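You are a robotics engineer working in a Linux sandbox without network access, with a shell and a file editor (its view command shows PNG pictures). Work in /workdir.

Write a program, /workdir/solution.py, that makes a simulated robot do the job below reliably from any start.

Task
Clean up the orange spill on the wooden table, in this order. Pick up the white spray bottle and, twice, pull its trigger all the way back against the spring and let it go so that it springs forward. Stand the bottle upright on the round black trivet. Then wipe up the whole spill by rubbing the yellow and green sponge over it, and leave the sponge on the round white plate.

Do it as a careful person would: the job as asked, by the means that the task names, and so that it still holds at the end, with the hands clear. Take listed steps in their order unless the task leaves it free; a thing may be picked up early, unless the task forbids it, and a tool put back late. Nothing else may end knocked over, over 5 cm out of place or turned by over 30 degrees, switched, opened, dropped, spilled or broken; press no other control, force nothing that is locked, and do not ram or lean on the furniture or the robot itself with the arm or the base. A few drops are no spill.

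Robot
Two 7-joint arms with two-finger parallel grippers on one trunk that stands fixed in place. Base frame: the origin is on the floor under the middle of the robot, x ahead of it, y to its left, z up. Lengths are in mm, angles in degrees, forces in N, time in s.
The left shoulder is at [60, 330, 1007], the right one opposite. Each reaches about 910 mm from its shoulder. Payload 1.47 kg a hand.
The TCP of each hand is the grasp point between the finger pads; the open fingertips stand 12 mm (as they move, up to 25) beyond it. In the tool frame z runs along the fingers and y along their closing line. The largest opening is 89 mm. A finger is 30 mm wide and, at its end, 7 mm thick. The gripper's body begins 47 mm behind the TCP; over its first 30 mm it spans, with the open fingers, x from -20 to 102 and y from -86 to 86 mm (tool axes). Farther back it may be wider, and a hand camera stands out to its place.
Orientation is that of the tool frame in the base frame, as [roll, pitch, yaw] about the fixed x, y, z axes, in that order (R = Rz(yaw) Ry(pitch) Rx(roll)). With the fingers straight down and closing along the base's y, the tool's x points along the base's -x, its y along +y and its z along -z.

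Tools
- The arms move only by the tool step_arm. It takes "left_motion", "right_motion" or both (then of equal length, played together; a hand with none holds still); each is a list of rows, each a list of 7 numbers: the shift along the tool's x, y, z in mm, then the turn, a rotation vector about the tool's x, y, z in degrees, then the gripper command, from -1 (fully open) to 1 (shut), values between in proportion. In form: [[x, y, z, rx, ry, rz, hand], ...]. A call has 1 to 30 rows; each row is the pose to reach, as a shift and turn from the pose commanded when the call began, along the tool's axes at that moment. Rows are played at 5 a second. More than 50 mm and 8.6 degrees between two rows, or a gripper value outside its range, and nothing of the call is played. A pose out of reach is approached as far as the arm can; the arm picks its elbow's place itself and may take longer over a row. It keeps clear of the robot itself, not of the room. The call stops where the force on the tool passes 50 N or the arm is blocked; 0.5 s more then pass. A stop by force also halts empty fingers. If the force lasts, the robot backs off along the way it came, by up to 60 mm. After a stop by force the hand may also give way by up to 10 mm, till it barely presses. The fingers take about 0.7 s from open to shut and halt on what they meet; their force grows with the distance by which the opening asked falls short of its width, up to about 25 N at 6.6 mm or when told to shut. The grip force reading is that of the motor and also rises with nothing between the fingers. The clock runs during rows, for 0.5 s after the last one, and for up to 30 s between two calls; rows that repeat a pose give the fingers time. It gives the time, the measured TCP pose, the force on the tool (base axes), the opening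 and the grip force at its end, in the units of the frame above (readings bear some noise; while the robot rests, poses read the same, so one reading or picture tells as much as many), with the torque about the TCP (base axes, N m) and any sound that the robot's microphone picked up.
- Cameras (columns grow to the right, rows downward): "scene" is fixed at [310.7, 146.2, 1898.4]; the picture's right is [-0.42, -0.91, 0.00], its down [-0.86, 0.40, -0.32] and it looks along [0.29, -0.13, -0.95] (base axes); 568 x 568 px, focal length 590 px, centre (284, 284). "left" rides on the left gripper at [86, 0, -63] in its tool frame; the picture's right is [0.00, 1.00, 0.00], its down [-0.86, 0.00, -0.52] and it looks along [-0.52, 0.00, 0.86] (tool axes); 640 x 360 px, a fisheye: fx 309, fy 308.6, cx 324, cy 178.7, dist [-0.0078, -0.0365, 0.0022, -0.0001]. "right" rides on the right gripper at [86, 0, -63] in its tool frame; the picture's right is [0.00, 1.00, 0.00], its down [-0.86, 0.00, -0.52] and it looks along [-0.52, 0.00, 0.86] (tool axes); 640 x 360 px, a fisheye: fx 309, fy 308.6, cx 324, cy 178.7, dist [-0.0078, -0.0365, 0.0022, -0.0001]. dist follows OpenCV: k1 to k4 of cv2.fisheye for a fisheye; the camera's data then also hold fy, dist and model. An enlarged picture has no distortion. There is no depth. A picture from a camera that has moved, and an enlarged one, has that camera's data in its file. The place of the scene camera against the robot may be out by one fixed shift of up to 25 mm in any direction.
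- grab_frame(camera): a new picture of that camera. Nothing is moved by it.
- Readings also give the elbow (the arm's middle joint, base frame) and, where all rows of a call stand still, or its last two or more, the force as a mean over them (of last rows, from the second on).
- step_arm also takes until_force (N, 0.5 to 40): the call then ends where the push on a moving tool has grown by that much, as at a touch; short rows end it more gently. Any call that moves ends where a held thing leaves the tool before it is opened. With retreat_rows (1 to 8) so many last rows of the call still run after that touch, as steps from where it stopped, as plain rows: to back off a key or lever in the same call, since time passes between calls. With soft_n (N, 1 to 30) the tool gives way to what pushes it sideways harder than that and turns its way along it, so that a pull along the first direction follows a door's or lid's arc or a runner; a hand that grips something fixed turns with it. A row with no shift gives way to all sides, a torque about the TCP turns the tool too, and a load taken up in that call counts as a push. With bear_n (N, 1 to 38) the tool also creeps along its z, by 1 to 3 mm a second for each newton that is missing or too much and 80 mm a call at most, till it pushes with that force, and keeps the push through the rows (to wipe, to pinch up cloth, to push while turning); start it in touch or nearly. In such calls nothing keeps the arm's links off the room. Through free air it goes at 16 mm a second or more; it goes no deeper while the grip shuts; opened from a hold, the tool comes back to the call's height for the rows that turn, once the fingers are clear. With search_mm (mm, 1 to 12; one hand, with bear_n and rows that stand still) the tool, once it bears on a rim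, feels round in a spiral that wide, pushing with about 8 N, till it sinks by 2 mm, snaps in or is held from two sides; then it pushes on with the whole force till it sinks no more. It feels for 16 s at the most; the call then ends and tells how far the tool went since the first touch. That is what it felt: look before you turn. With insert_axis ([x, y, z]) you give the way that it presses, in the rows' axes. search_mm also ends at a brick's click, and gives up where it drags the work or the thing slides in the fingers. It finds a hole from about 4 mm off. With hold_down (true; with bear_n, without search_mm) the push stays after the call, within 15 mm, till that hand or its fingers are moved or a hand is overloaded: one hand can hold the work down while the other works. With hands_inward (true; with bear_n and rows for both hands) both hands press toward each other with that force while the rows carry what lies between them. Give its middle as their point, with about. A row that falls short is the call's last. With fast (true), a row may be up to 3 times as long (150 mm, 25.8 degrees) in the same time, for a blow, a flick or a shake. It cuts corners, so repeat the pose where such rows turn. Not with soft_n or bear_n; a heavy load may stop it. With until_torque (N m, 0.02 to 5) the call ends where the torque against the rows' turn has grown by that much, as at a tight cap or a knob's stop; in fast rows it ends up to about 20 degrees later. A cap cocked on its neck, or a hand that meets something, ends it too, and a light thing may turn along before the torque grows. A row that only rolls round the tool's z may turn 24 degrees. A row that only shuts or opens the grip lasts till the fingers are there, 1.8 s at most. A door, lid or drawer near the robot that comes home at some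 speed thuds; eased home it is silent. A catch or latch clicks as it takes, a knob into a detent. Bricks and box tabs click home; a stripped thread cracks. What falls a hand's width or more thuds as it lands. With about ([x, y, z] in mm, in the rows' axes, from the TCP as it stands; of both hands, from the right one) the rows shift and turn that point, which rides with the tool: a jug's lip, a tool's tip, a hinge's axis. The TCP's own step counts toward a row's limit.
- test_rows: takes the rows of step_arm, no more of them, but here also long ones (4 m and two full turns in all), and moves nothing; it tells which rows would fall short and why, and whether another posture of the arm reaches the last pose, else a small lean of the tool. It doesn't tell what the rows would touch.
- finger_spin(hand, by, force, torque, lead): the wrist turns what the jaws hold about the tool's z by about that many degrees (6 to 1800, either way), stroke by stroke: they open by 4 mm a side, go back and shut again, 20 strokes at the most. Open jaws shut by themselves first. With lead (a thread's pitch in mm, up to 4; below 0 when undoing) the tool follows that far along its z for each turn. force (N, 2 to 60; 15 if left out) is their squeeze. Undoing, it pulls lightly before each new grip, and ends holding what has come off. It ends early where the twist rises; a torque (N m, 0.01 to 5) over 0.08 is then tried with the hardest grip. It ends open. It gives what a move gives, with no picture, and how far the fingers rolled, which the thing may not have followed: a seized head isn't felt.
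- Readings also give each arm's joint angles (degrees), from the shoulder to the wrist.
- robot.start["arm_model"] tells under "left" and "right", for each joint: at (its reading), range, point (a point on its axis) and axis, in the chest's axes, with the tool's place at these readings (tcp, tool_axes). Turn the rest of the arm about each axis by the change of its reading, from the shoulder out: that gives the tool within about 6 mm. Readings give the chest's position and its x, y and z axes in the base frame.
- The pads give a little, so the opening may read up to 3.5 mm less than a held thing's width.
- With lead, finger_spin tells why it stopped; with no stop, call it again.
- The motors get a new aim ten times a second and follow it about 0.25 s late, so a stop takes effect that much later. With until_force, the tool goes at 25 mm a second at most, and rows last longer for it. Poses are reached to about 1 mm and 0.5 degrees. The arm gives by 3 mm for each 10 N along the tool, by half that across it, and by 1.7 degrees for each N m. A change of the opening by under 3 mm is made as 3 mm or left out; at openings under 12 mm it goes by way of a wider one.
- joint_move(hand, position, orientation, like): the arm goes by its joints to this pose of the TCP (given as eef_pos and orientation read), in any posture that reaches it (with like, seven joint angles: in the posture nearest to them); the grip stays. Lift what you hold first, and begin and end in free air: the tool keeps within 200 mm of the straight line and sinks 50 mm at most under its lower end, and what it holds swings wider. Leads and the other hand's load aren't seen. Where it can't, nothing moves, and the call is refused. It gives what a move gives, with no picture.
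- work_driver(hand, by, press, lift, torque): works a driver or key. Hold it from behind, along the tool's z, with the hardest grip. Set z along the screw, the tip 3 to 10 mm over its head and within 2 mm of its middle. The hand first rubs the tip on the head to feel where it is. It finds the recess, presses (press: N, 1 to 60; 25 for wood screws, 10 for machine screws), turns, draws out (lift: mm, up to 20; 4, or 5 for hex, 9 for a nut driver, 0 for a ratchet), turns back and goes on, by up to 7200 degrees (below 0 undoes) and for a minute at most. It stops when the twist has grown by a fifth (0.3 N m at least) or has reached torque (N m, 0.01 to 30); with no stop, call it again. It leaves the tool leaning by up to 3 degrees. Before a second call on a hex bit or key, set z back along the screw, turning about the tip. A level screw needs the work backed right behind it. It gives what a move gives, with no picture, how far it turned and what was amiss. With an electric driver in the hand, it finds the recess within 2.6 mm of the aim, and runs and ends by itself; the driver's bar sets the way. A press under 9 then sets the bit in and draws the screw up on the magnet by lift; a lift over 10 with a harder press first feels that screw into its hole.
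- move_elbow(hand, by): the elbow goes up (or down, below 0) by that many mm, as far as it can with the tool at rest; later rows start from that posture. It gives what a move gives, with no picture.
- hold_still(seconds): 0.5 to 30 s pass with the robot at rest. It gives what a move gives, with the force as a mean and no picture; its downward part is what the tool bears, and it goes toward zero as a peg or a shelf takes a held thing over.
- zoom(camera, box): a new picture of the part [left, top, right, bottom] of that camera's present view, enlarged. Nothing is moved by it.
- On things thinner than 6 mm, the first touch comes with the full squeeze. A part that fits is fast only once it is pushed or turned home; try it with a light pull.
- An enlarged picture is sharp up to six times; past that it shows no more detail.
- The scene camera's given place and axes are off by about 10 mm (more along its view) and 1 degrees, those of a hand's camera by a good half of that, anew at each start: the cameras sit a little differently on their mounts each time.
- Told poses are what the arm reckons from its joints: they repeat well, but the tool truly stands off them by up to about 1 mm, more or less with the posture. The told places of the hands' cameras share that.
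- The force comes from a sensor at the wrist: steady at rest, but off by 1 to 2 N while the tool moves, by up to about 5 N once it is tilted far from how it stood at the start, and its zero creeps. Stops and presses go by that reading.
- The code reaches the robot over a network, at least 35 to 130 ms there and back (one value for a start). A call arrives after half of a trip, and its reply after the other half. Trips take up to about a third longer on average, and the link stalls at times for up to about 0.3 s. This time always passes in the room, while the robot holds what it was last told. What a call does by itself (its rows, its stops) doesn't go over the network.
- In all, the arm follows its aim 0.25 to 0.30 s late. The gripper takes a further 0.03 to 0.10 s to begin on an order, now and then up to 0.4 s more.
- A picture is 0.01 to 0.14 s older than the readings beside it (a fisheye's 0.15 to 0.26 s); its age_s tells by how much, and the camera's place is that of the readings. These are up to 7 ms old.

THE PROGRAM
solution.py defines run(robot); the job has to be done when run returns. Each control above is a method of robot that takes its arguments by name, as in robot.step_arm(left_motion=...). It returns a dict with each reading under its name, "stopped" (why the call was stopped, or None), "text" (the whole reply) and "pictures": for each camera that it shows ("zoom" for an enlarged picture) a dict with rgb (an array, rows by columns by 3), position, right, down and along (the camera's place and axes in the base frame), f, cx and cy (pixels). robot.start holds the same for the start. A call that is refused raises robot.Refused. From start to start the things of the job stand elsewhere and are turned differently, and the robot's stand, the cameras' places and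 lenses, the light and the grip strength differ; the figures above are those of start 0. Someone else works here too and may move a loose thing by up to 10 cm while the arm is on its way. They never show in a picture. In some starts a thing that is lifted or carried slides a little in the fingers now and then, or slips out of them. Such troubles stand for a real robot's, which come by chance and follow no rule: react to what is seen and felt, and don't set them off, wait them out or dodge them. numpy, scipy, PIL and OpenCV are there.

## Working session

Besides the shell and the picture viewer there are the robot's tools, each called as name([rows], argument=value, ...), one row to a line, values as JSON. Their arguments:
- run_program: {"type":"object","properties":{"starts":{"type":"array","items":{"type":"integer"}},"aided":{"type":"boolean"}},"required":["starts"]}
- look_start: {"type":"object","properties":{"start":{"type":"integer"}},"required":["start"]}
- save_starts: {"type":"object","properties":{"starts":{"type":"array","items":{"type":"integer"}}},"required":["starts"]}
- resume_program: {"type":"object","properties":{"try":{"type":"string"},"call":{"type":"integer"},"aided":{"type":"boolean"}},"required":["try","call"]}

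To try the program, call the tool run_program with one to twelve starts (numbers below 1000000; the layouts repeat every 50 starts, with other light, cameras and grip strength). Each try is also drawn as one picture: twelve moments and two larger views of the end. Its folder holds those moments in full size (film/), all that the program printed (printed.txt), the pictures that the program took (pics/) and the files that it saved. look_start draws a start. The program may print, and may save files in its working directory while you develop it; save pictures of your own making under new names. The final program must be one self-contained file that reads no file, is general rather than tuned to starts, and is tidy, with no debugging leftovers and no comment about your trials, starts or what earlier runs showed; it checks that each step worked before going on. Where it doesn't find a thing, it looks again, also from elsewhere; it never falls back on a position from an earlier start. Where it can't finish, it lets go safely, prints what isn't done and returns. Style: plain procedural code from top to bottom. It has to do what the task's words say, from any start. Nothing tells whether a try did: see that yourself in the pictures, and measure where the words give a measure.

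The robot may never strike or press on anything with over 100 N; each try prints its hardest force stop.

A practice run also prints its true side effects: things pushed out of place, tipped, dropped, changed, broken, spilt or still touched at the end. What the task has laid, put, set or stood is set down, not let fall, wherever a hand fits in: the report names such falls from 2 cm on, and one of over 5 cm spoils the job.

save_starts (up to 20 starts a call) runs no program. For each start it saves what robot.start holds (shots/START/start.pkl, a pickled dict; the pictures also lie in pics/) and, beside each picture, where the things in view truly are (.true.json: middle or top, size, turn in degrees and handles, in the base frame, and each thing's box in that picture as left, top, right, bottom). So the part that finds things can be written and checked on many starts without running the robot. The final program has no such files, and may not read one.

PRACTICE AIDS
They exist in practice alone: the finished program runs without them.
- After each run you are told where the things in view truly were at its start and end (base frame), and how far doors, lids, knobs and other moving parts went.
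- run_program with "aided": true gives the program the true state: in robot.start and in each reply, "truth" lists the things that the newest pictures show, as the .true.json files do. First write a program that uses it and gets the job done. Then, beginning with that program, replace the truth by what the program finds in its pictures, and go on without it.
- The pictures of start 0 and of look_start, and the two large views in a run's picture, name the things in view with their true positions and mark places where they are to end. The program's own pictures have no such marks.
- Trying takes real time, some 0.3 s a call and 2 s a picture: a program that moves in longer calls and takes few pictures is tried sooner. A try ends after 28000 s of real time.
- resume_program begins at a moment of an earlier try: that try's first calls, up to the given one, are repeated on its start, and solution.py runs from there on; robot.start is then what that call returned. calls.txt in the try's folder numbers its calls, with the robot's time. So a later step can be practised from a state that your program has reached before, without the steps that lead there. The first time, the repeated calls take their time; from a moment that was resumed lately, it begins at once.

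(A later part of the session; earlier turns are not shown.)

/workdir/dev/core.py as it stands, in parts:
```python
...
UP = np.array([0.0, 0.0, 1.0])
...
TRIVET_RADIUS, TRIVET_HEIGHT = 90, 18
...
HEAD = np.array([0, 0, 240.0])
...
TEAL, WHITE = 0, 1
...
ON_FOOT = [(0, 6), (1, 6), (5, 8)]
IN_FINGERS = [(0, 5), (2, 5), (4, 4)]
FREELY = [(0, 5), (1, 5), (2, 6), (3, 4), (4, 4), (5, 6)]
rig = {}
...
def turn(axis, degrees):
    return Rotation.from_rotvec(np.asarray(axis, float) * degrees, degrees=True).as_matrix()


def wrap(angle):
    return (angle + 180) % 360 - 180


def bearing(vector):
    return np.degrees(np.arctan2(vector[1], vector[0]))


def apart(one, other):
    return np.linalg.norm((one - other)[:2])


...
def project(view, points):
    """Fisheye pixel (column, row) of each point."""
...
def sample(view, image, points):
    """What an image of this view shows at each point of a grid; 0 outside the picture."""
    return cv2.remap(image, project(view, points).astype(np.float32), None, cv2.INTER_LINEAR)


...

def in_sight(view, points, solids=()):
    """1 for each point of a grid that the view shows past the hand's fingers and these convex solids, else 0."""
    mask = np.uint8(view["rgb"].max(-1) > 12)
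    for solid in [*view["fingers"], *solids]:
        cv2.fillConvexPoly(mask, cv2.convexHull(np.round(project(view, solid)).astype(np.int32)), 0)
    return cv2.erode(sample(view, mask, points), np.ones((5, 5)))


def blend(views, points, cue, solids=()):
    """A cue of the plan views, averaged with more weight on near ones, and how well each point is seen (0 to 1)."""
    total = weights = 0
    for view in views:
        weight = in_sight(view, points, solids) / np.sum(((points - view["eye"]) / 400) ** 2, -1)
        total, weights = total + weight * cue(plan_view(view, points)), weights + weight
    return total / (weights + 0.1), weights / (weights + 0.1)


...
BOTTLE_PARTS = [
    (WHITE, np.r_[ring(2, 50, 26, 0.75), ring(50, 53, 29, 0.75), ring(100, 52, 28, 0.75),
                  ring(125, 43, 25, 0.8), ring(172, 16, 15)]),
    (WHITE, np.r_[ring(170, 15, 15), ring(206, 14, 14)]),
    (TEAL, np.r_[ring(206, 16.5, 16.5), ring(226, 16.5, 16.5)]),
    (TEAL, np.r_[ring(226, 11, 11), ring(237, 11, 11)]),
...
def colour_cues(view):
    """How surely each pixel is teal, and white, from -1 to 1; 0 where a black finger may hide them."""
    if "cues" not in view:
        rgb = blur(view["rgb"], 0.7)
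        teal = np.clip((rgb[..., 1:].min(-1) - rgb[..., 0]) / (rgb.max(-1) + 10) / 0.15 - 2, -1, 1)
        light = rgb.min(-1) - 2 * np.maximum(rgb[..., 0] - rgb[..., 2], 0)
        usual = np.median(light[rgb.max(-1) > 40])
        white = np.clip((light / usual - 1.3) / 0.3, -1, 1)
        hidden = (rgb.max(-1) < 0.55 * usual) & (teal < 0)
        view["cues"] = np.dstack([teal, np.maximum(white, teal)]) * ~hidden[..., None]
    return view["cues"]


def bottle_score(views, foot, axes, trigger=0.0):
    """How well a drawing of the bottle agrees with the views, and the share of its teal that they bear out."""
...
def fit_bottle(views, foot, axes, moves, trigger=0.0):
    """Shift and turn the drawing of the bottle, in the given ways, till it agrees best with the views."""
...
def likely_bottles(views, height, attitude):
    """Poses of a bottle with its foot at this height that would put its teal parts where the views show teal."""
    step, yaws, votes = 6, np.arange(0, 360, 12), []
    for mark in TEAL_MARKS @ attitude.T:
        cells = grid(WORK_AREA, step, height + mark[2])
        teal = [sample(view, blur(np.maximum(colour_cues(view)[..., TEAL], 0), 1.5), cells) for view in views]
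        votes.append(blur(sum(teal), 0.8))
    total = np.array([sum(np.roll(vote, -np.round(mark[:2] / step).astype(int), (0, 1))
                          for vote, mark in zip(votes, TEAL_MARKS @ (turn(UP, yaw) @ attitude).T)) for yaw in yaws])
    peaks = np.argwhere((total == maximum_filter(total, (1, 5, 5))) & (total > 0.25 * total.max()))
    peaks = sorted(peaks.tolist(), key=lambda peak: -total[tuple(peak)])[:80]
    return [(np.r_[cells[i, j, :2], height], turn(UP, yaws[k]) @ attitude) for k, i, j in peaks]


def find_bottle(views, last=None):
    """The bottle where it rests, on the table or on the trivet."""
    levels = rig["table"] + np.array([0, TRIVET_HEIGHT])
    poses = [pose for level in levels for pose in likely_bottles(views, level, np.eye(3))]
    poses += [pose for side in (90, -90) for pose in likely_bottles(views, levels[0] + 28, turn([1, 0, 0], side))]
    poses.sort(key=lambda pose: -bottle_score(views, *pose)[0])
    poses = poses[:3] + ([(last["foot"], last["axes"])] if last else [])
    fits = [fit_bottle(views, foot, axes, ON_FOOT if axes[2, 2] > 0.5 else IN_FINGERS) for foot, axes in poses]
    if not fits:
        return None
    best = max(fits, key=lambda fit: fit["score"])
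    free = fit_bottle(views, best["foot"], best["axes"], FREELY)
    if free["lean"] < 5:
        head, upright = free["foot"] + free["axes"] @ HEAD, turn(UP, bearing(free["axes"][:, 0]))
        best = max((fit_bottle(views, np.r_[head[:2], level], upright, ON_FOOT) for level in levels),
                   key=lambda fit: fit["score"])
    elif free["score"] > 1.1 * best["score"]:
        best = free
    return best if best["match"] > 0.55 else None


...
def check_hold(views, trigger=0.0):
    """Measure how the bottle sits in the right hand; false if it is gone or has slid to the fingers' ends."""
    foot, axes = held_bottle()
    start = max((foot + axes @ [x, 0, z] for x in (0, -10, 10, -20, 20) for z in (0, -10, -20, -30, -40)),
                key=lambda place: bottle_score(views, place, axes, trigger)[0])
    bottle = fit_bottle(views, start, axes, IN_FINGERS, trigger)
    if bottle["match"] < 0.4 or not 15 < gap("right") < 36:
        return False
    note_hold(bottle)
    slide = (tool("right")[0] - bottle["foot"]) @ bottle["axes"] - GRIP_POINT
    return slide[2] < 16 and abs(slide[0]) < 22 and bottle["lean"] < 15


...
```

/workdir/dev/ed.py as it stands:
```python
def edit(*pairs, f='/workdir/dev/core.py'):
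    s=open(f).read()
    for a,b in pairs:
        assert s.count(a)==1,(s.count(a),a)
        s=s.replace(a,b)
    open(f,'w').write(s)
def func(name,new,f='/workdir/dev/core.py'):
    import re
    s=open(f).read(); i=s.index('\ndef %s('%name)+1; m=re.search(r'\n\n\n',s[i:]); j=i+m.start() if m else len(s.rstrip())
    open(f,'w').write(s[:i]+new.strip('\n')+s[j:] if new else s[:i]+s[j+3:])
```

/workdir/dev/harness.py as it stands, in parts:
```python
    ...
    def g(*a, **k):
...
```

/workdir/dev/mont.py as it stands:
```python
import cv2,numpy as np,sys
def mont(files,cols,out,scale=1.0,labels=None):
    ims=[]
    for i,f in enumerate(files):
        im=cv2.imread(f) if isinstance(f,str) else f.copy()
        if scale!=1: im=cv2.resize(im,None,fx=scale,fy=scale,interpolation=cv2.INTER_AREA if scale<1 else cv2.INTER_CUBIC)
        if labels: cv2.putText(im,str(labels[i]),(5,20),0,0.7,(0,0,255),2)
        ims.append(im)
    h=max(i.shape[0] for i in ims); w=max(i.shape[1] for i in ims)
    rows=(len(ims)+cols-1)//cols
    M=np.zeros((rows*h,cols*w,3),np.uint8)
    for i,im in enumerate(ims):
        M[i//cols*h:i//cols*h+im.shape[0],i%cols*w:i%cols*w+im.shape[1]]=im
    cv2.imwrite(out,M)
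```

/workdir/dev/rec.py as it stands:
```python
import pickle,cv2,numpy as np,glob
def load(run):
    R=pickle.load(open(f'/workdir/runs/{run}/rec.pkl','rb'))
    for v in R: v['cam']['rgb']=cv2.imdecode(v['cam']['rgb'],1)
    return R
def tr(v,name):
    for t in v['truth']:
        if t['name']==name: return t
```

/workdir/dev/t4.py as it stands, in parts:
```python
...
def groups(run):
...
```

run_program(starts=[55,59,63,52,62,64,65,66,67,68,69,100], aided=true)

```text
start 55: the program ran to its end; ended at 172 s after 118 calls; force stops 0; side effects: none; picture: runs/012_start55/film.png
truly, at the start (base frame, mm): spray bottle middle [529.0, 8.0, 995.0], turned 164.0 degrees; spray bottle trigger middle [565.0, -2.0, 1085.0], turned to -0.0 degrees (shut 0.0, open 20.0); trivet middle [722.0, -336.0, 869.0], turned 101.0 degrees; sponge middle [493.0, 132.0, 876.0]; side plate middle [528.0, 407.0, 870.0], turned 108.0 degrees
truly, at the end (base frame, mm): spray bottle middle [731.0, -338.0, 1013.0], turned -171.0 degrees; spray bottle trigger middle [767.0, -332.0, 1103.0], turned to -0.0 degrees (shut 0.0, open 20.0); trivet middle [722.0, -336.0, 869.0], turned 101.0 degrees; sponge middle [526.0, 406.0, 882.0]; side plate middle [528.0, 407.0, 870.0], turned 108.0 degrees
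truly, parts that move: spray bottle trigger turns from 0 (shut) to 20 (open) degrees: -0 at the start, -0 to 20 on the way, -0 at the end; hot plate dial turns from 0 (shut) to -240 (open) degrees: -0 at the start, -0 to -0 on the way, -0 at the end
Done: two pulls, bottle on the trivet, spill wiped up, sponge on the plate.

start 59: the program ran to its end; ended at 210 s after 153 calls; force stops 0; side effects: none; picture: runs/012_start59/film.png
truly, at the start (base frame, mm): spray bottle middle [500.0, -132.0, 995.0], turned -99.0 degrees; spray bottle trigger middle [506.0, -95.0, 1085.0], turned to -0.0 degrees (shut 0.0, open 20.0); trivet middle [504.0, -412.0, 869.0], turned 110.0 degrees; sponge middle [482.0, 60.0, 876.0]; side plate middle [599.0, 282.0, 870.0], turned -131.0 degrees
truly, at the end (base frame, mm): spray bottle middle [512.0, -415.0, 1013.0], turned 179.0 degrees; spray bottle trigger middle [549.0, -416.0, 1103.0], turned to -0.0 degrees (shut 0.0, open 20.0); trivet middle [504.0, -412.0, 869.0], turned 110.0 degrees; sponge middle [599.0, 283.0, 882.0]; side plate middle [599.0, 282.0, 870.0], turned -131.0 degrees
truly, parts that move: spray bottle trigger turns from 0 (shut) to 20 (open) degrees: -0 at the start, -0 to 20 on the way, -0 at the end; hot plate dial turns from 0 (shut) to -240 (open) degrees: -0 at the start, -0 to -0 on the way, -0 at the end
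Stopped because the bottle isn't to be seen. Not done:

start 63: the program ran to its end; ended at 207 s after 155 calls; force stops 0; side effects: none; picture: runs/012_start63/film.png
truly, at the start (base frame, mm): spray bottle middle [627.0, -192.0, 995.0], turned -145.0 degrees; spray bottle trigger middle [657.0, -171.0, 1085.0], turned to -0.0 degrees (shut 0.0, open 20.0); trivet middle [617.0, -470.0, 869.0], turned -165.0 degrees; sponge middle [507.0, 50.0, 876.0]; side plate middle [705.0, 249.0, 870.0], turned -98.0 degrees
truly, at the end (base frame, mm): spray bottle middle [620.0, -473.0, 1013.0], turned 175.0 degrees; spray bottle trigger middle [657.0, -476.0, 1103.0], turned to -0.0 degrees (shut 0.0, open 20.0); trivet middle [617.0, -470.0, 869.0], turned -165.0 degrees; sponge middle [706.0, 249.0, 882.0]; side plate middle [705.0, 249.0, 870.0], turned -98.0 degrees
truly, parts that move: spray bottle trigger turns from 0 (shut) to 20 (open) degrees: -0 at the start, -0 to 20 on the way, -0 at the end; hot plate dial turns from 0 (shut) to -240 (open) degrees: -0 at the start, -0 to -0 on the way, -0 at the end
Done: two pulls, bottle on the trivet, spill wiped up, sponge on the plate.

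start 52: the program ran to its end; ended at 166 s after 120 calls; force stops 0; side effects: none; picture: runs/012_start52/film.png
truly, at the start (base frame, mm): spray bottle middle [723.0, -53.0, 995.0], turned 82.0 degrees; spray bottle trigger middle [717.0, -89.0, 1085.0], turned to -0.0 degrees (shut 0.0, open 20.0); trivet middle [640.0, -352.0, 869.0], turned 69.0 degrees; sponge middle [557.0, 49.0, 876.0]; side plate middle [597.0, 369.0, 870.0], turned 57.0 degrees
truly, at the end (base frame, mm): spray bottle middle [638.0, -354.0, 1013.0], turned 8.0 degrees; spray bottle trigger middle [601.0, -360.0, 1103.0], turned to -0.0 degrees (shut 0.0, open 20.0); trivet middle [640.0, -352.0, 869.0], turned 69.0 degrees; sponge middle [596.0, 368.0, 882.0]; side plate middle [597.0, 369.0, 870.0], turned 57.0 degrees
truly, parts that move: spray bottle trigger turns from 0 (shut) to 20 (open) degrees: -0 at the start, -0 to 20 on the way, -0 at the end; hot plate dial turns from 0 (shut) to -240 (open) degrees: -0 at the start, -0 to -0 on the way, -0 at the end
Done: two pulls, bottle on the trivet, spill wiped up, sponge on the plate.

start 62: the program ran to its end; ended at 179 s after 120 calls; force stops 0; side effects: none; picture: runs/012_start62/film.png
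truly, at the start (base frame, mm): spray bottle middle [562.0, -162.0, 995.0], turned -94.0 degrees; spray bottle trigger middle [564.0, -125.0, 1085.0], turned to -0.0 degrees (shut 0.0, open 20.0); trivet middle [760.0, -384.0, 869.0], turned 172.0 degrees; sponge middle [523.0, 106.0, 876.0]; side plate middle [542.0, 303.0, 870.0], turned 22.0 degrees
truly, at the end (base frame, mm): spray bottle middle [764.0, -384.0, 1013.0], turned -174.0 degrees; spray bottle trigger middle [801.0, -381.0, 1103.0], turned to -0.0 degrees (shut 0.0, open 20.0); trivet middle [760.0, -384.0, 869.0], turned 172.0 degrees; sponge middle [541.0, 303.0, 882.0]; side plate middle [542.0, 303.0, 870.0], turned 22.0 degrees
truly, parts that move: spray bottle trigger turns from 0 (shut) to 20 (open) degrees: -0 at the start, -0 to 20 on the way, -0 at the end; hot plate dial turns from 0 (shut) to -240 (open) degrees: -0 at the start, -0 to -0 on the way, -0 at the end
Done: two pulls, bottle on the trivet, spill wiped up, sponge on the plate.

start 64: the program ran to its end; ended at 209 s after 153 calls; force stops 0; side effects: none; picture: runs/012_start64/film.png
truly, at the start (base frame, mm): spray bottle middle [620.0, -17.0, 995.0], turned 170.0 degrees; spray bottle trigger middle [657.0, -23.0, 1085.0], turned to -0.0 degrees (shut 0.0, open 20.0); trivet middle [758.0, -326.0, 869.0], turned -168.0 degrees; sponge middle [512.0, 60.0, 876.0]; side plate middle [648.0, 356.0, 870.0], turned 79.0 degrees
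truly, at the end (base frame, mm): spray bottle middle [764.0, -328.0, 1013.0], turned -170.0 degrees; spray bottle trigger middle [800.0, -321.0, 1103.0], turned to -0.0 degrees (shut 0.0, open 20.0); trivet middle [758.0, -326.0, 869.0], turned -168.0 degrees; sponge middle [647.0, 354.0, 882.0]; side plate middle [648.0, 356.0, 870.0], turned 79.0 degrees
truly, parts that move: spray bottle trigger turns from 0 (shut) to 20 (open) degrees: -0 at the start, -0 to 20 on the way, -0 at the end; hot plate dial turns from 0 (shut) to -240 (open) degrees: -0 at the start, -0 to -0 on the way, -0 at the end
Stopped because the bottle isn't to be seen. Not done:

start 65: the program ran to its end; ended at 182 s after 136 calls; force stops 0; side effects: none; picture: runs/012_start65/film.png
truly, at the start (base frame, mm): spray bottle middle [594.0, -68.0, 995.0], turned -138.0 degrees; spray bottle trigger middle [621.0, -44.0, 1085.0], turned to -0.0 degrees (shut 0.0, open 20.0); trivet middle [587.0, -353.0, 869.0], turned 36.0 degrees; sponge middle [560.0, 82.0, 876.0]; side plate middle [592.0, 291.0, 870.0], turned -96.0 degrees
truly, at the end (base frame, mm): spray bottle middle [595.0, -354.0, 1013.0], turned -173.0 degrees; spray bottle trigger middle [631.0, -349.0, 1103.0], turned to -0.0 degrees (shut 0.0, open 20.0); trivet middle [587.0, -353.0, 869.0], turned 36.0 degrees; sponge middle [589.0, 292.0, 882.0]; side plate middle [592.0, 291.0, 870.0], turned -96.0 degrees
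truly, parts that move: spray bottle trigger turns from 0 (shut) to 20 (open) degrees: -0 at the start, -0 to 20 on the way, -0 at the end; hot plate dial turns from 0 (shut) to -240 (open) degrees: -0 at the start, -0 to -0 on the way, -0 at the end
Done: two pulls, bottle on the trivet, spill wiped up, sponge on the plate.

start 66: the program ran to its end; ended at 180 s after 136 calls; force stops 0; side effects: none; picture: runs/012_start66/film.png
truly, at the start (base frame, mm): spray bottle middle [650.0, -75.0, 995.0], turned 23.0 degrees; spray bottle trigger middle [616.0, -89.0, 1085.0], turned to -0.0 degrees (shut 0.0, open 20.0); trivet middle [591.0, -342.0, 869.0], turned -145.0 degrees; sponge middle [540.0, 91.0, 876.0]; side plate middle [635.0, 303.0, 870.0], turned -124.0 degrees
truly, at the end (base frame, mm): spray bottle middle [592.0, -341.0, 1013.0], turned 9.0 degrees; spray bottle trigger middle [556.0, -347.0, 1103.0], turned to -0.0 degrees (shut 0.0, open 20.0); trivet middle [591.0, -342.0, 869.0], turned -145.0 degrees; sponge middle [636.0, 304.0, 882.0]; side plate middle [635.0, 303.0, 870.0], turned -124.0 degrees
truly, parts that move: spray bottle trigger turns from 0 (shut) to 20 (open) degrees: -0 at the start, -0 to 20 on the way, -0 at the end; hot plate dial turns from 0 (shut) to -240 (open) degrees: -0 at the start, -0 to -0 on the way, -0 at the end
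Done: two pulls, bottle on the trivet, spill wiped up, sponge on the plate.

start 67: the program ran to its end; ended at 164 s after 119 calls; force stops 0; side effects: none; picture: runs/012_start67/film.png
truly, at the start (base frame, mm): spray bottle middle [661.0, -171.0, 995.0], turned -105.0 degrees; spray bottle trigger middle [670.0, -135.0, 1085.0], turned to -0.0 degrees (shut 0.0, open 20.0); trivet middle [594.0, -435.0, 869.0], turned 107.0 degrees; sponge middle [517.0, -96.0, 876.0]; side plate middle [545.0, 240.0, 870.0], turned -87.0 degrees
truly, at the end (base frame, mm): spray bottle middle [604.0, -439.0, 1013.0], turned 178.0 degrees; spray bottle trigger middle [641.0, -440.0, 1103.0], turned to -0.0 degrees (shut 0.0, open 20.0); trivet middle [594.0, -435.0, 869.0], turned 107.0 degrees; sponge middle [544.0, 239.0, 882.0]; side plate middle [545.0, 240.0, 870.0], turned -87.0 degrees
truly, parts that move: spray bottle trigger turns from 0 (shut) to 20 (open) degrees: -0 at the start, -0 to 20 on the way, -0 at the end; hot plate dial turns from 0 (shut) to -240 (open) degrees: -0 at the start, -0 to -0 on the way, -0 at the end
Done: two pulls, bottle on the trivet, spill wiped up, sponge on the plate.

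start 68: the program ran to its end; ended at 211 s after 153 calls; force stops 0; side effects: none; picture: runs/012_start68/film.png
truly, at the start (base frame, mm): spray bottle middle [546.0, -28.0, 995.0], turned 62.0 degrees; spray bottle trigger middle [529.0, -61.0, 1085.0], turned to -0.0 degrees (shut 0.0, open 20.0); trivet middle [549.0, -385.0, 869.0], turned -91.0 degrees; sponge middle [496.0, 115.0, 876.0]; side plate middle [627.0, 389.0, 870.0], turned 71.0 degrees
truly, at the end (base frame, mm): spray bottle middle [550.0, -382.0, 1013.0], turned 4.0 degrees; spray bottle trigger middle [513.0, -384.0, 1103.0], turned to -0.0 degrees (shut 0.0, open 20.0); trivet middle [549.0, -385.0, 869.0], turned -91.0 degrees; sponge middle [626.0, 388.0, 882.0]; side plate middle [627.0, 389.0, 870.0], turned 71.0 degrees
truly, parts that move: spray bottle trigger turns from 0 (shut) to 20 (open) degrees: -0 at the start, -0 to 20 on the way, -0 at the end; hot plate dial turns from 0 (shut) to -240 (open) degrees: -0 at the start, -0 to -0 on the way, -0 at the end
Stopped because the bottle isn't to be seen. Not done:

start 69: the program ran to its end; ended at 159 s after 119 calls; force stops 0; side effects: none; picture: runs/012_start69/film.png
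truly, at the start (base frame, mm): spray bottle middle [536.0, -90.0, 995.0], turned -173.0 degrees; spray bottle trigger middle [573.0, -86.0, 1085.0], turned to -0.0 degrees (shut 0.0, open 20.0); trivet middle [604.0, -325.0, 869.0], turned 15.0 degrees; sponge middle [520.0, 20.0, 876.0]; side plate middle [660.0, 210.0, 870.0], turned -84.0 degrees
truly, at the end (base frame, mm): spray bottle middle [611.0, -324.0, 1013.0], turned -170.0 degrees; spray bottle trigger middle [647.0, -317.0, 1103.0], turned to -0.0 degrees (shut 0.0, open 20.0); trivet middle [604.0, -325.0, 869.0], turned 15.0 degrees; sponge middle [661.0, 211.0, 882.0]; side plate middle [660.0, 210.0, 870.0], turned -84.0 degrees
truly, parts that move: spray bottle trigger turns from 0 (shut) to 20 (open) degrees: -0 at the start, -0 to 20 on the way, -0 at the end; hot plate dial turns from 0 (shut) to -240 (open) degrees: -0 at the start, -0 to -0 on the way, -0 at the end
Done: two pulls, bottle on the trivet, spill wiped up, sponge on the plate.

start 100: the program ran to its end; ended at 164 s after 119 calls; force stops 0; side effects: none; picture: runs/012_start100/film.png
truly, at the start (base frame, mm): spray bottle middle [624.0, -77.0, 995.0], turned 61.0 degrees; spray bottle trigger middle [606.0, -109.0, 1085.0], turned to -0.0 degrees (shut 0.0, open 20.0); trivet middle [552.0, -294.0, 869.0], turned -72.0 degrees; sponge middle [495.0, 216.0, 876.0]; side plate middle [714.0, 286.0, 870.0], turned 14.0 degrees
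truly, at the end (base frame, mm): spray bottle middle [550.0, -293.0, 1013.0], turned 14.0 degrees; spray bottle trigger middle [515.0, -302.0, 1103.0], turned to -0.0 degrees (shut 0.0, open 20.0); trivet middle [552.0, -294.0, 869.0], turned -72.0 degrees; sponge middle [713.0, 285.0, 882.0]; side plate middle [714.0, 286.0, 870.0], turned 14.0 degrees
truly, parts that move: spray bottle trigger turns from 0 (shut) to 20 (open) degrees: -0 at the start, -0 to 20 on the way, -0 at the end; hot plate dial turns from 0 (shut) to -240 (open) degrees: -0 at the start, -0 to -0 on the way, -0 at the end
Done: two pulls, bottle on the trivet, spill wiped up, sponge on the plate.
```

```bash
cd /workdir; python dev/sum.py 012; cat > dev/t5.py <<'E'
import sys; sys.path.insert(0,'/workdir/dev')
from t4 import *
from mont import mont
ims=[];labs=[]
def draw(view,foot,axes):
    im=view['rgb'][...,::-1].copy()
    for c,p in BOTTLE_PARTS:
        cv2.polylines(im,[cv2.convexHull(np.round(project(view,foot+p@axes.T)).astype(np.int32))],True,(0,0,255) if c==TEAL else (0,255,0))
    return im
if __name__=='__main__':
  for run in sys.argv[1:]:
    G=groups(run); g=G[-1]; t=g['T']['spray bottle']
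    foot,axes=np.array(t['centre'])-135*UP,turn(UP,t['yaw']+180)
    b=fit_bottle(g['views'],foot,axes,ON_FOOT); print(run,b['match'],b['score'],b['foot'],t['centre'])
    print([np.round(bottle_score([v],b['foot'],b['axes']),2).tolist() for v in g['views']])
    for v in g['views'][1::2]: ims.append(draw(v,b['foot'],b['axes']))
  mont(ims,4,'/tmp/m.png',0.7)
E
python dev/t5.py 012_start59 012_start64 012_start68
```

```text
52 bo0.75 pl0.62 sp0.88 tr0.40 | Done: | 
55 bo0.71 pl0.57 sp0.87 tr0.38 | Done: | 
59 bo0.72 pl0.62 sp0.88 tr0.42 | Stopped because the bottle isn't to be seen. Not done:  | SEQ Pbottle trig stand Psponge rub lay survey survey let_go; find_bottle None; find_bottle None; find_bottle None
62 bo0.71 pl0.62 sp0.88 tr0.39 | Done: | 
63 bo0.66 pl0.68 sp0.89 tr0.32 | Done: | SEQ Pbottle trig stand Psponge rub lay Pbottle Pbottle stand
64 bo0.71 pl0.62 sp0.90 tr0.39 | Stopped because the bottle isn't to be seen. Not done:  | SEQ Pbottle trig stand Psponge rub lay survey survey let_go; find_bottle None; find_bottle None; find_bottle None
65 bo0.67 pl0.58 sp0.90 tr0.38 | Done: | SEQ Pbottle trig stand Psponge rub lay survey; find_bottle None
66 bo0.61 pl0.62 sp0.89 tr0.37 | Done: | SEQ Pbottle trig stand Psponge rub lay survey; find_bottle None
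67 bo0.70 pl0.60 sp0.89 tr0.42 | Done: | 
68 bo0.81 pl0.59 sp0.89 tr0.37 | Stopped because the bottle isn't to be seen. Not done:  | SEQ Pbottle trig stand Psponge rub lay survey survey let_go; find_bottle None; find_bottle None; find_bottle None
69 bo0.65 pl0.67 sp0.89 tr0.41 | Done: | 
100 bo0.69 pl0.61 sp0.87 tr0.41 | Done: | 
012_start59 0.4518695306284805 -126.96663682602053 [ 510.80330511 -420.40764197  878.        ] [512.0, -415.0, 1013.0]
[[-39.72, 0.0], [162.3, 0.35], [0.0, 0.0], [26.43, 0.0], [-181.63, 0.31], [0.0, 0.0], [-75.32, 0.47], [-19.03, 0.49]]
012_start64 0.5289778714436248 705.3507682774873 [ 761.71744167 -330.21467116  878.        ] [764.0, -328.0, 1013.0]
[[55.9, 0.44], [178.52, 0.5], [-42.34, 0.0], [-21.22, 0.0], [-57.15, 0.0], [222.35, 0.48], [51.1, 0.55], [318.18, 0.52]]
012_start68 0.46607431340872374 227.85604110540854 [ 551.42840687 -383.83833676  878.        ] [550.0, -382.0, 1013.0]
[[15.65, 0.0], [322.91, 0.73], [0.0, 0.0], [141.12, 0.0], [-116.24, 0.51], [0.0, 0.0], [29.7, 0.55], [-165.3, 0.06]]
```

View /tmp/m.png

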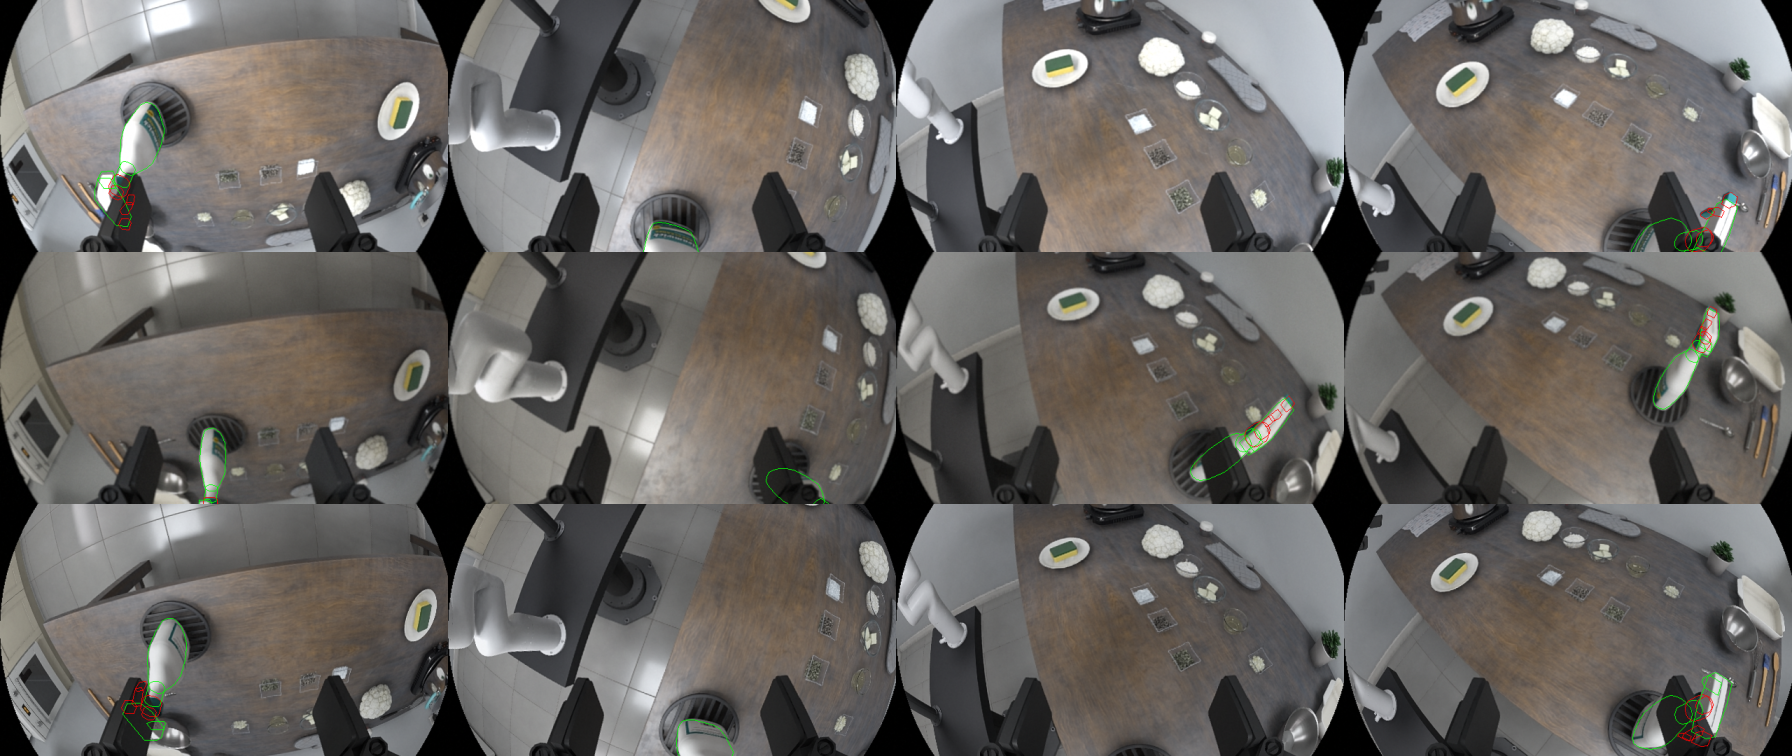

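```bash
cd /workdir; cat > /tmp/e.py <<'E'
import sys; sys.path.insert(0,'/workdir/dev')
from ed import *
func('in_sight','''
def in_sight(view, solids=()):
    """1 for each pixel that shows the room past the hand's own fingers and these convex solids, else 0."""
    mask = np.uint8(view["rgb"].max(-1) > 12)
    for solid in [*view["fingers"], *solids]:
        cv2.fillConvexPoly(mask, cv2.convexHull(np.round(project(view, solid)).astype(np.int32)), 0)
    return mask
''')
edit(('''        weight = in_sight(view, points, solids) / np.sum(((points - view["eye"]) / 400) ** 2, -1)
''','''        shown = cv2.erode(sample(view, in_sight(view, solids), points), np.ones((5, 5)))
        weight = shown / np.sum(((points - view["eye"]) / 400) ** 2, -1)
'''),
('''        hidden = (rgb.max(-1) < 0.55 * usual) & (teal < 0)
''','''        hidden = (rgb.max(-1) < 0.55 * usual) & (teal < 0) | (in_sight(view) == 0)
'''))
E
python /tmp/e.py; cat > dev/t6.py <<'E'
import sys; sys.path.insert(0,'/workdir/dev')
from t4 import *
def err(b,t):
    if b is None: return 'None'.ljust(14)
    return '%2.0f %3.0f %.2f l%.0f'%(apart(b['foot'],np.array(t['centre'])),wrap(bearing(b['axes'][:,0])-t['yaw']-180),b['match'],b['lean'])
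def one(run):
    G=groups(run); s=run[4:].ljust(9)
    T0={}
    for g in G:
        for n,t in g['T'].items():
            T0.setdefault(n,t)
    s+=' first '+err(find_bottle(G[0]['views']),G[0]['T']['spray bottle'])
    for g in G[1:3]: s+=' |'+err(find_bottle(g['views']),g['T']['spray bottle'])
    sp=[g for g in G if g['tag']=='spray'][0]; t=sp['T']['spray bottle']
    b=find_bottle(sp['views']); s+=' |placed '+err(b,t)
    end=[g for g in G if g['tag']=='run'][0]
    s+=' |watch+home '+err(find_bottle([sp['views'][0],end['views'][1]],b),t)+' |home '+err(find_bottle(end['views'],b),t)
    if G[-1]['tag']=='survey': s+=' |survey '+err(find_bottle(G[-1]['views']),t)
    return s
if __name__=='__main__':
    runs=sorted(os.path.basename(p) for p in glob.glob('runs/012_*'))
    for s in Pool(2).map(one,runs): print(s)
E
time python dev/t6.py; grep -v '^ *\.[0-9]' runs/012_start63/log.txt | tail -22 | cut -c1-200
```

```text
start100  first  2   0 0.76 l0 | 3  -0 0.79 l0 | 2   1 0.81 l0 |placed  3  -0 0.81 l0 |watch+home  4   1 0.75 l0 |home  4   1 0.70 l0
start52   first  3  -0 0.81 l0 | 3   0 0.75 l0 | 3   1 0.82 l0 |placed  3   0 0.83 l0 |watch+home  4  -2 0.82 l0 |home  4  -2 0.81 l0
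start55   first  3  -0 0.80 l0 | 4   1 0.75 l0 | 4   2 0.80 l0 |placed  4   1 0.73 l0 |watch+home  2  -3 0.69 l0 |home  1  -1 0.71 l0
start59   first  3   0 0.72 l0 | 3  -1 0.77 l0 | 3  -1 0.82 l0 |placed  4   0 0.72 l0 |watch+home  7   4 0.68 l0 |home 38   2 0.67 l7 |survey None          
start62   first  4   1 0.76 l0 |134 146 0.72 l111 | 4   0 0.81 l0 |placed  4  -1 0.71 l0 |watch+home  3  -2 0.67 l0 |home  5  -1 0.71 l0
start63   first  4  -0 0.66 l0 | 4  -0 0.72 l0 | 4   1 0.82 l0 |placed  4   0 0.71 l0 |watch+home  4  -1 0.64 l0 |home 28  -3 0.70 l6
start64   first  3  -0 0.74 l0 | 5  -0 0.75 l0 | 4  -0 0.79 l0 |placed  5  -0 0.71 l0 |watch+home  6  -3 0.64 l0 |home  4  -6 0.58 l0 |survey None          
start65   first  4   0 0.77 l0 | 6  -1 0.79 l0 | 5  -1 0.83 l0 |placed  5  -0 0.74 l0 |watch+home  5   1 0.72 l0 |home  4  -0 0.74 l0 |survey  3  -0 0.67 l0
start66   first  3   1 0.76 l0 | 3  -0 0.78 l0 | 4   0 0.82 l0 |placed  4  -1 0.77 l0 |watch+home  4  -1 0.69 l0 |home  3   0 0.63 l0 |survey  4  -4 0.70 l0
start67   first  3   1 0.76 l0 | 3   0 0.76 l0 | 3   0 0.80 l0 |placed  4   1 0.70 l0 |watch+home  3  -1 0.68 l0 |home  3  -0 0.69 l0
start68   first  3   0 0.81 l0 | 3   1 0.82 l0 | 3   2 0.83 l0 |placed  3   0 0.84 l0 |watch+home 34   7 0.79 l0 |home  7   1 0.57 l0 |survey None          
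start69   first  2  -0 0.77 l0 | 4  -0 0.77 l0 | 4   0 0.81 l0 |placed  5   1 0.77 l0 |watch+home  5   0 0.71 l0 |home  5  -0 0.66 l0
< lay_on_plate True  
< find_sponge {top:[706.0, 248.0, 899.5] heading:171}  truth [706.0, 249.0, 882.0]   score 0.92/0.35
< find_plate [706.0, 248.0, 867.5]  truth [705.0, 249.0, 870.0] 82.0 0 score 0.72/0.42
< find_bottle bottle(foot [ 622.  -518.5  884.7] yaw -3 lean 10.7 m 0.69 s 428)  truth [622.0, -474.0, 1013.0] -4.0 0 
< find_trivet [618.0, -474.0, 879.5]  truth [617.0, -470.0, 869.0] 15.0 0 score 0.32/0.27
> pick_up_bottle call 119
 < find_bottle bottle(foot [ 618.3 -475.1  879.5] yaw -4 lean 0.0 m 0.73 s 1046)  truth [622.0, -474.0, 1013.0] -4.0 0 
< pick_up_bottle False  
< find_bottle bottle(foot [ 617.8 -475.4  879.5] yaw -3 lean 0.0 m 0.72 s 973)  truth [622.0, -474.0, 1013.0] -4.0 0 
< find_trivet [616.0, -470.0, 879.5]  truth [617.0, -470.0, 869.0] 15.0 0 score 0.46/0.27
> pick_up_bottle call 128
 < find_bottle bottle(foot [ 617.9 -475.7  879.5] yaw -3 lean 0.0 m 0.76 s 1083)  truth [622.0, -474.0, 1013.0] -4.0 0 
 < find_bottle bottle(foot [ 618.1 -475.8  879.5] yaw -3 lean 0.0 m 0.83 s 1691)  truth [622.0, -474.0, 1013.0] -4.0 0 
< pick_up_bottle True  
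> stand_on_trivet call 142
 < check_hold True  rel [0.7, 0.0, -1.7] truth [620.0, -477.0, 1035.0] -5.0 0 
 < find_trivet [616.0, -462.0, 879.5]  truth [617.0, -470.0, 869.0] 15.0 0 score 0.41/0.27
 < lower True  
< stand_on_trivet True  
< find_bottle bottle(foot [ 616.9 -474.3  879.5] yaw -4 lean 0.0 m 0.70 s 898)  truth [620.0, -473.0, 1013.0] -5.0 0 
< find_trivet [616.0, -470.0, 879.5]  truth [617.0, -470.0, 869.0] 15.0 0 score 0.47/0.27
Done: two pulls, bottle on the trivet, spill wiped up, sponge on the plate.
real	0m52.249s
user	1m33.587s
sys	0m0.422s
```

```bash
cd /workdir; cat > /tmp/e.py <<'E'
import sys; sys.path.insert(0,'/workdir/dev')
from ed import *
func('find_bottle','''
def find_bottle(views, last=None):
    """The bottle where it rests: upright on the table or on the trivet, or else on one of its sides."""
    levels = rig["table"] + np.array([0, TRIVET_HEIGHT])
    poses = [pose for level in levels for pose in likely_bottles(views, level, np.eye(3))[:2]]
    poses += [pose for side in (90, -90) for pose in likely_bottles(views, levels[0] + 28, turn([1, 0, 0], side))[:1]]
    poses += [(last["foot"], last["axes"])] if last else []
    fits = [fit_bottle(views, foot, axes, ON_FOOT if axes[2, 2] > 0.5 else FLAT) for foot, axes in poses]
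    if not fits:
        return None
    best = max(fits, key=lambda fit: fit["score"])
    free = fit_bottle(views, best["foot"], best["axes"], FREELY)
    if best["lean"] < 45:
        head, upright = free["foot"] + free["axes"] @ HEAD, turn(UP, bearing(free["axes"][:, 0]))
        fits += [fit_bottle(views, np.r_[head[:2], level], upright, ON_FOOT) for level in levels]
    else:
        fits.append(free)
    best = max(fits, key=lambda fit: fit["score"])
    return best if best["match"] > 0.55 else None
''')
edit(('''    return [(np.r_[cells[i, j, :2], height], turn(UP, yaws[k]) @ attitude) for k, i, j in peaks]
''','''    poses = [(np.r_[cells[i, j, :2], height], turn(UP, yaws[k]) @ attitude) for k, i, j in peaks]
    return sorted(poses, key=lambda pose: -bottle_score(views, *pose)[0])
'''),('IN_FINGERS = [','FLAT = ['),('axes, IN_FINGERS, trigger','axes, FLAT, trigger'))
E
python /tmp/e.py; cat > dev/t7.py <<'E'
import sys; sys.path.insert(0,'/workdir/dev')
from t6 import *
def one(run):
    G=groups(run); s=run[4:].ljust(9); n=0; t0=time.time()
    for g in G:
        if g['tag'] in('survey','spray','run') or (g['tag']=='pick_up_bottle'):
            t=g['T']['spray bottle']; b=find_bottle(g['views']); n+=1
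            if b is None or apart(b['foot'],np.array(t['centre']))>10 or b['match']<0.62 or abs(b['foot'][2]-t['centre'][2]+135)>5: s+=' |%s%d %s'%(g['tag'][:4],g['call'],err(b,t))
    return s+'  n=%d %.1fs'%(n,(time.time()-t0)/n)
if __name__=='__main__':
    runs=sorted(os.path.basename(p) for p in glob.glob('runs/01[12]_*'))
    for s in Pool(2).map(one,runs): print(s)
E
time python dev/t7.py
```

```text
start50    n=5 1.7s
start51   |pick32 None            n=5 1.5s
start53    n=5 1.8s
start54    n=13 1.3s
start55    n=7 2.3s
start56    n=5 1.7s
start57    n=6 2.0s
start58   |pick32 None            n=6 2.1s
start59    n=4 1.7s
start60    n=6 1.9s
start61   |pick32 None            n=6 1.8s
start63    n=4 1.7s
start100   n=6 1.5s
start52   |pick32  1  -5 0.61 l0  n=6 1.6s
start55    n=6 1.6s
start59   |surv122 None           |surv139 None            n=8 2.0s
start62    n=6 1.6s
start63    n=12 1.2s
start64   |run117  4  -6 0.56 l0 |surv122 None           |surv139 None            n=8 2.0s
start65    n=7 1.9s
start66   |pick32 None            n=7 1.8s
start67    n=6 1.5s
start68   |run117  7   1 0.56 l0 |surv122 None           |surv139 None            n=8 2.0s
start69    n=6 1.6s
real	2m30.072s
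user	4m23.370s
sys	0m0.930s
```

```bash
cd /workdir; python dev/t5.py 012_start59 012_start64 012_start68; cat > dev/t8.py <<'E'
import sys; sys.path.insert(0,'/workdir/dev')
from t6 import *
def one(run):
    G=groups(run); s=run[4:].ljust(9)
    P=[g for g in G if g['tag']=='pick_up_bottle']
    b=find_bottle(P[1]['views'])
    s+=' at0 %.0f %.2f'%bottle_score(P[2]['views'],b['foot'],b['axes'])
    for d in ([15,0,0],[0,15,0],[-15,0,0],[30,0,0],[0,30,0],[-30,0,0]): s+=' %.2f'%bottle_score(P[2]['views'],b['foot']+b['axes']@d,b['axes'])[1]
    return s
if __name__=='__main__':
    runs=sorted(os.path.basename(p) for p in glob.glob('runs/01[12]_*'))
    for s in Pool(2).map(one,runs): print(s)
E
time python dev/t8.py
```

```text
012_start59 0.5269541778975741 81.19143370644863 [ 510.79285691 -421.22706698  878.        ] [512.0, -415.0, 1013.0]
[[-38.8, 0.0], [185.6, 0.0], [0.0, 0.0], [28.42, 0.0], [-177.4, 0.32], [0.0, 0.0], [-72.16, 0.47], [155.54, 0.71]]
012_start64 0.5226554267650158 730.7361731754215 [ 762.84962365 -330.67463527  878.        ] [764.0, -328.0, 1013.0]
[[55.46, 0.44], [192.65, 0.54], [-42.59, 0.0], [0.0, 0.0], [-64.78, 0.0], [224.39, 0.47], [53.9, 0.57], [311.7, 0.49]]
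012_start68 0.6902173913043478 625.1075909319622 [ 553.6059619  -387.58906452  878.        ] [550.0, -382.0, 1013.0]
[[22.99, 0.0], [342.73, 0.86], [0.0, 0.0], [145.22, 0.0], [-92.41, 0.55], [0.0, 0.0], [58.66, 0.6], [147.92, 0.0]]
start50   at0 979 0.61 0.47 0.15 0.26 0.11 0.02 0.18
start51   at0 52 0.61 0.54 0.04 0.40 0.47 0.00 0.07
start53   at0 3133 0.89 0.01 0.09 0.04 0.02 0.00 0.01
start54   at0 2100 0.84 0.05 0.14 0.02 0.03 0.04 0.02
start55   at0 2191 0.85 0.02 0.09 0.05 0.00 0.00 0.01
start56   at0 878 0.64 0.25 0.25 0.21 0.22 0.08 0.22
start57   at0 1356 0.72 0.26 0.24 0.27 0.21 0.06 0.07
start58   at0 830 0.47 0.38 0.12 0.19 0.11 0.00 0.05
start59   at0 2634 0.85 0.13 0.09 0.14 0.08 0.02 0.06
start60   at0 2336 0.88 0.09 0.10 0.06 0.03 0.00 0.07
start61   at0 732 0.44 0.36 0.09 0.26 0.22 0.00 0.12
start63   at0 2541 0.89 0.05 0.13 0.04 0.02 0.03 0.01
start100  at0 905 0.64 0.50 0.14 0.25 0.13 0.01 0.19
start52   at0 450 0.65 0.48 0.16 0.31 0.13 0.01 0.08
start55   at0 2201 0.83 0.03 0.11 0.05 0.00 0.00 0.01
start59   at0 2715 0.87 0.14 0.10 0.15 0.08 0.03 0.07
start62   at0 3046 0.90 0.14 0.10 0.10 0.08 0.02 0.05
start63   at0 2519 0.89 0.05 0.14 0.04 0.03 0.04 0.01
start64   at0 2309 0.89 0.09 0.07 0.08 0.02 0.00 0.06
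start65   at0 2319 0.85 0.08 0.15 0.04 0.05 0.04 0.03
start66   at0 272 0.49 0.16 0.18 0.08 0.11 0.05 0.03
start67   at0 2205 0.87 0.11 0.16 0.12 0.09 0.05 0.06
start68   at0 1191 0.66 0.46 0.09 0.27 0.17 0.00 0.20
start69   at0 2480 0.87 0.02 0.13 0.05 0.04 0.03 0.02
real	0m18.363s
user	0m31.975s
sys	0m0.487s
```

```bash
cd /workdir; cat > dev/t8.py <<'E'
import sys; sys.path.insert(0,'/workdir/dev')
from t6 import *
def one(run):
    G=groups(run); s=run[4:].ljust(9)
    P=[g for g in G if g['tag']=='pick_up_bottle']
    b=find_bottle(P[1]['views'])
    for d in ([0,0,0],[15,0,0],[0,15,0],[30,0,0],[0,30,0],[-30,0,0]): s+=' |'+' '.join('%.2f'%bottle_score([v],b['foot']+b['axes']@d,b['axes'])[1] for v in P[2]['views'])
    return s
if __name__=='__main__':
    runs=sorted(os.path.basename(p) for p in glob.glob('runs/01[12]_*'))
    for s in Pool(2).map(one,runs): print(s)
E
time python dev/t8.py
```

```text
start50   |0.61 0.00 |0.47 0.00 |0.29 0.00 |0.11 0.00 |0.04 0.00 |0.18 0.00
start51   |0.64 0.00 |0.59 0.00 |0.08 0.00 |0.48 0.00 |0.00 0.00 |0.27 0.00
start53   |0.49 0.99 |0.03 0.00 |0.16 0.07 |0.07 0.00 |0.00 0.00 |0.03 0.00
start54   |0.60 0.90 |0.16 0.00 |0.39 0.04 |0.08 0.00 |0.15 0.00 |0.07 0.00
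start55   |0.58 0.92 |0.10 0.00 |0.20 0.06 |0.00 0.00 |0.00 0.00 |0.03 0.00
start56   |0.66 0.00 |0.27 0.00 |0.44 0.00 |0.23 0.00 |0.18 0.00 |0.24 0.00
start57   |0.73 0.00 |0.26 0.00 |0.35 0.00 |0.21 0.00 |0.11 0.00 |0.21 0.00
start58   |0.50 0.00 |0.43 0.00 |0.18 0.00 |0.12 0.00 |0.00 0.00 |0.17 0.00
start59   |0.64 0.93 |0.38 0.00 |0.26 0.03 |0.19 0.00 |0.10 0.00 |0.22 0.00
start60   |0.57 0.95 |0.44 0.00 |0.21 0.07 |0.15 0.00 |0.00 0.00 |0.27 0.00
start61   |0.49 0.00 |0.40 0.00 |0.16 0.00 |0.25 0.00 |0.00 0.00 |0.26 0.00
start63   |0.58 0.96 |0.22 0.00 |0.42 0.06 |0.08 0.00 |0.19 0.00 |0.08 0.00
start100  |0.64 0.00 |0.50 0.00 |0.28 0.00 |0.13 0.00 |0.03 0.00 |0.19 0.00
start52   |0.65 0.00 |0.49 0.00 |0.28 0.00 |0.13 0.00 |0.03 0.00 |0.23 0.00
start55   |0.57 0.90 |0.14 0.00 |0.20 0.09 |0.00 0.00 |0.00 0.00 |0.03 0.00
start59   |0.67 0.95 |0.40 0.00 |0.30 0.03 |0.21 0.00 |0.15 0.00 |0.26 0.00
start62   |0.69 0.96 |0.47 0.00 |0.26 0.04 |0.22 0.00 |0.12 0.00 |0.23 0.00
start63   |0.61 0.95 |0.20 0.00 |0.45 0.08 |0.08 0.00 |0.22 0.00 |0.08 0.00
start64   |0.67 0.95 |0.42 0.00 |0.16 0.04 |0.08 0.00 |0.00 0.00 |0.23 0.00
start65   |0.74 0.87 |0.22 0.00 |0.45 0.04 |0.13 0.00 |0.15 0.00 |0.17 0.00
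start66   |0.49 0.00 |0.16 0.00 |0.40 0.00 |0.11 0.00 |0.24 0.00 |0.11 0.00
start67   |0.67 0.95 |0.30 0.00 |0.41 0.05 |0.20 0.00 |0.19 0.00 |0.23 0.00
start68   |0.67 0.00 |0.46 0.00 |0.16 0.00 |0.18 0.00 |0.00 0.00 |0.22 0.00
start69   |0.69 0.91 |0.09 0.00 |0.37 0.06 |0.12 0.00 |0.13 0.00 |0.07 0.00
real	0m17.226s
user	0m32.262s
sys	0m0.602s
```

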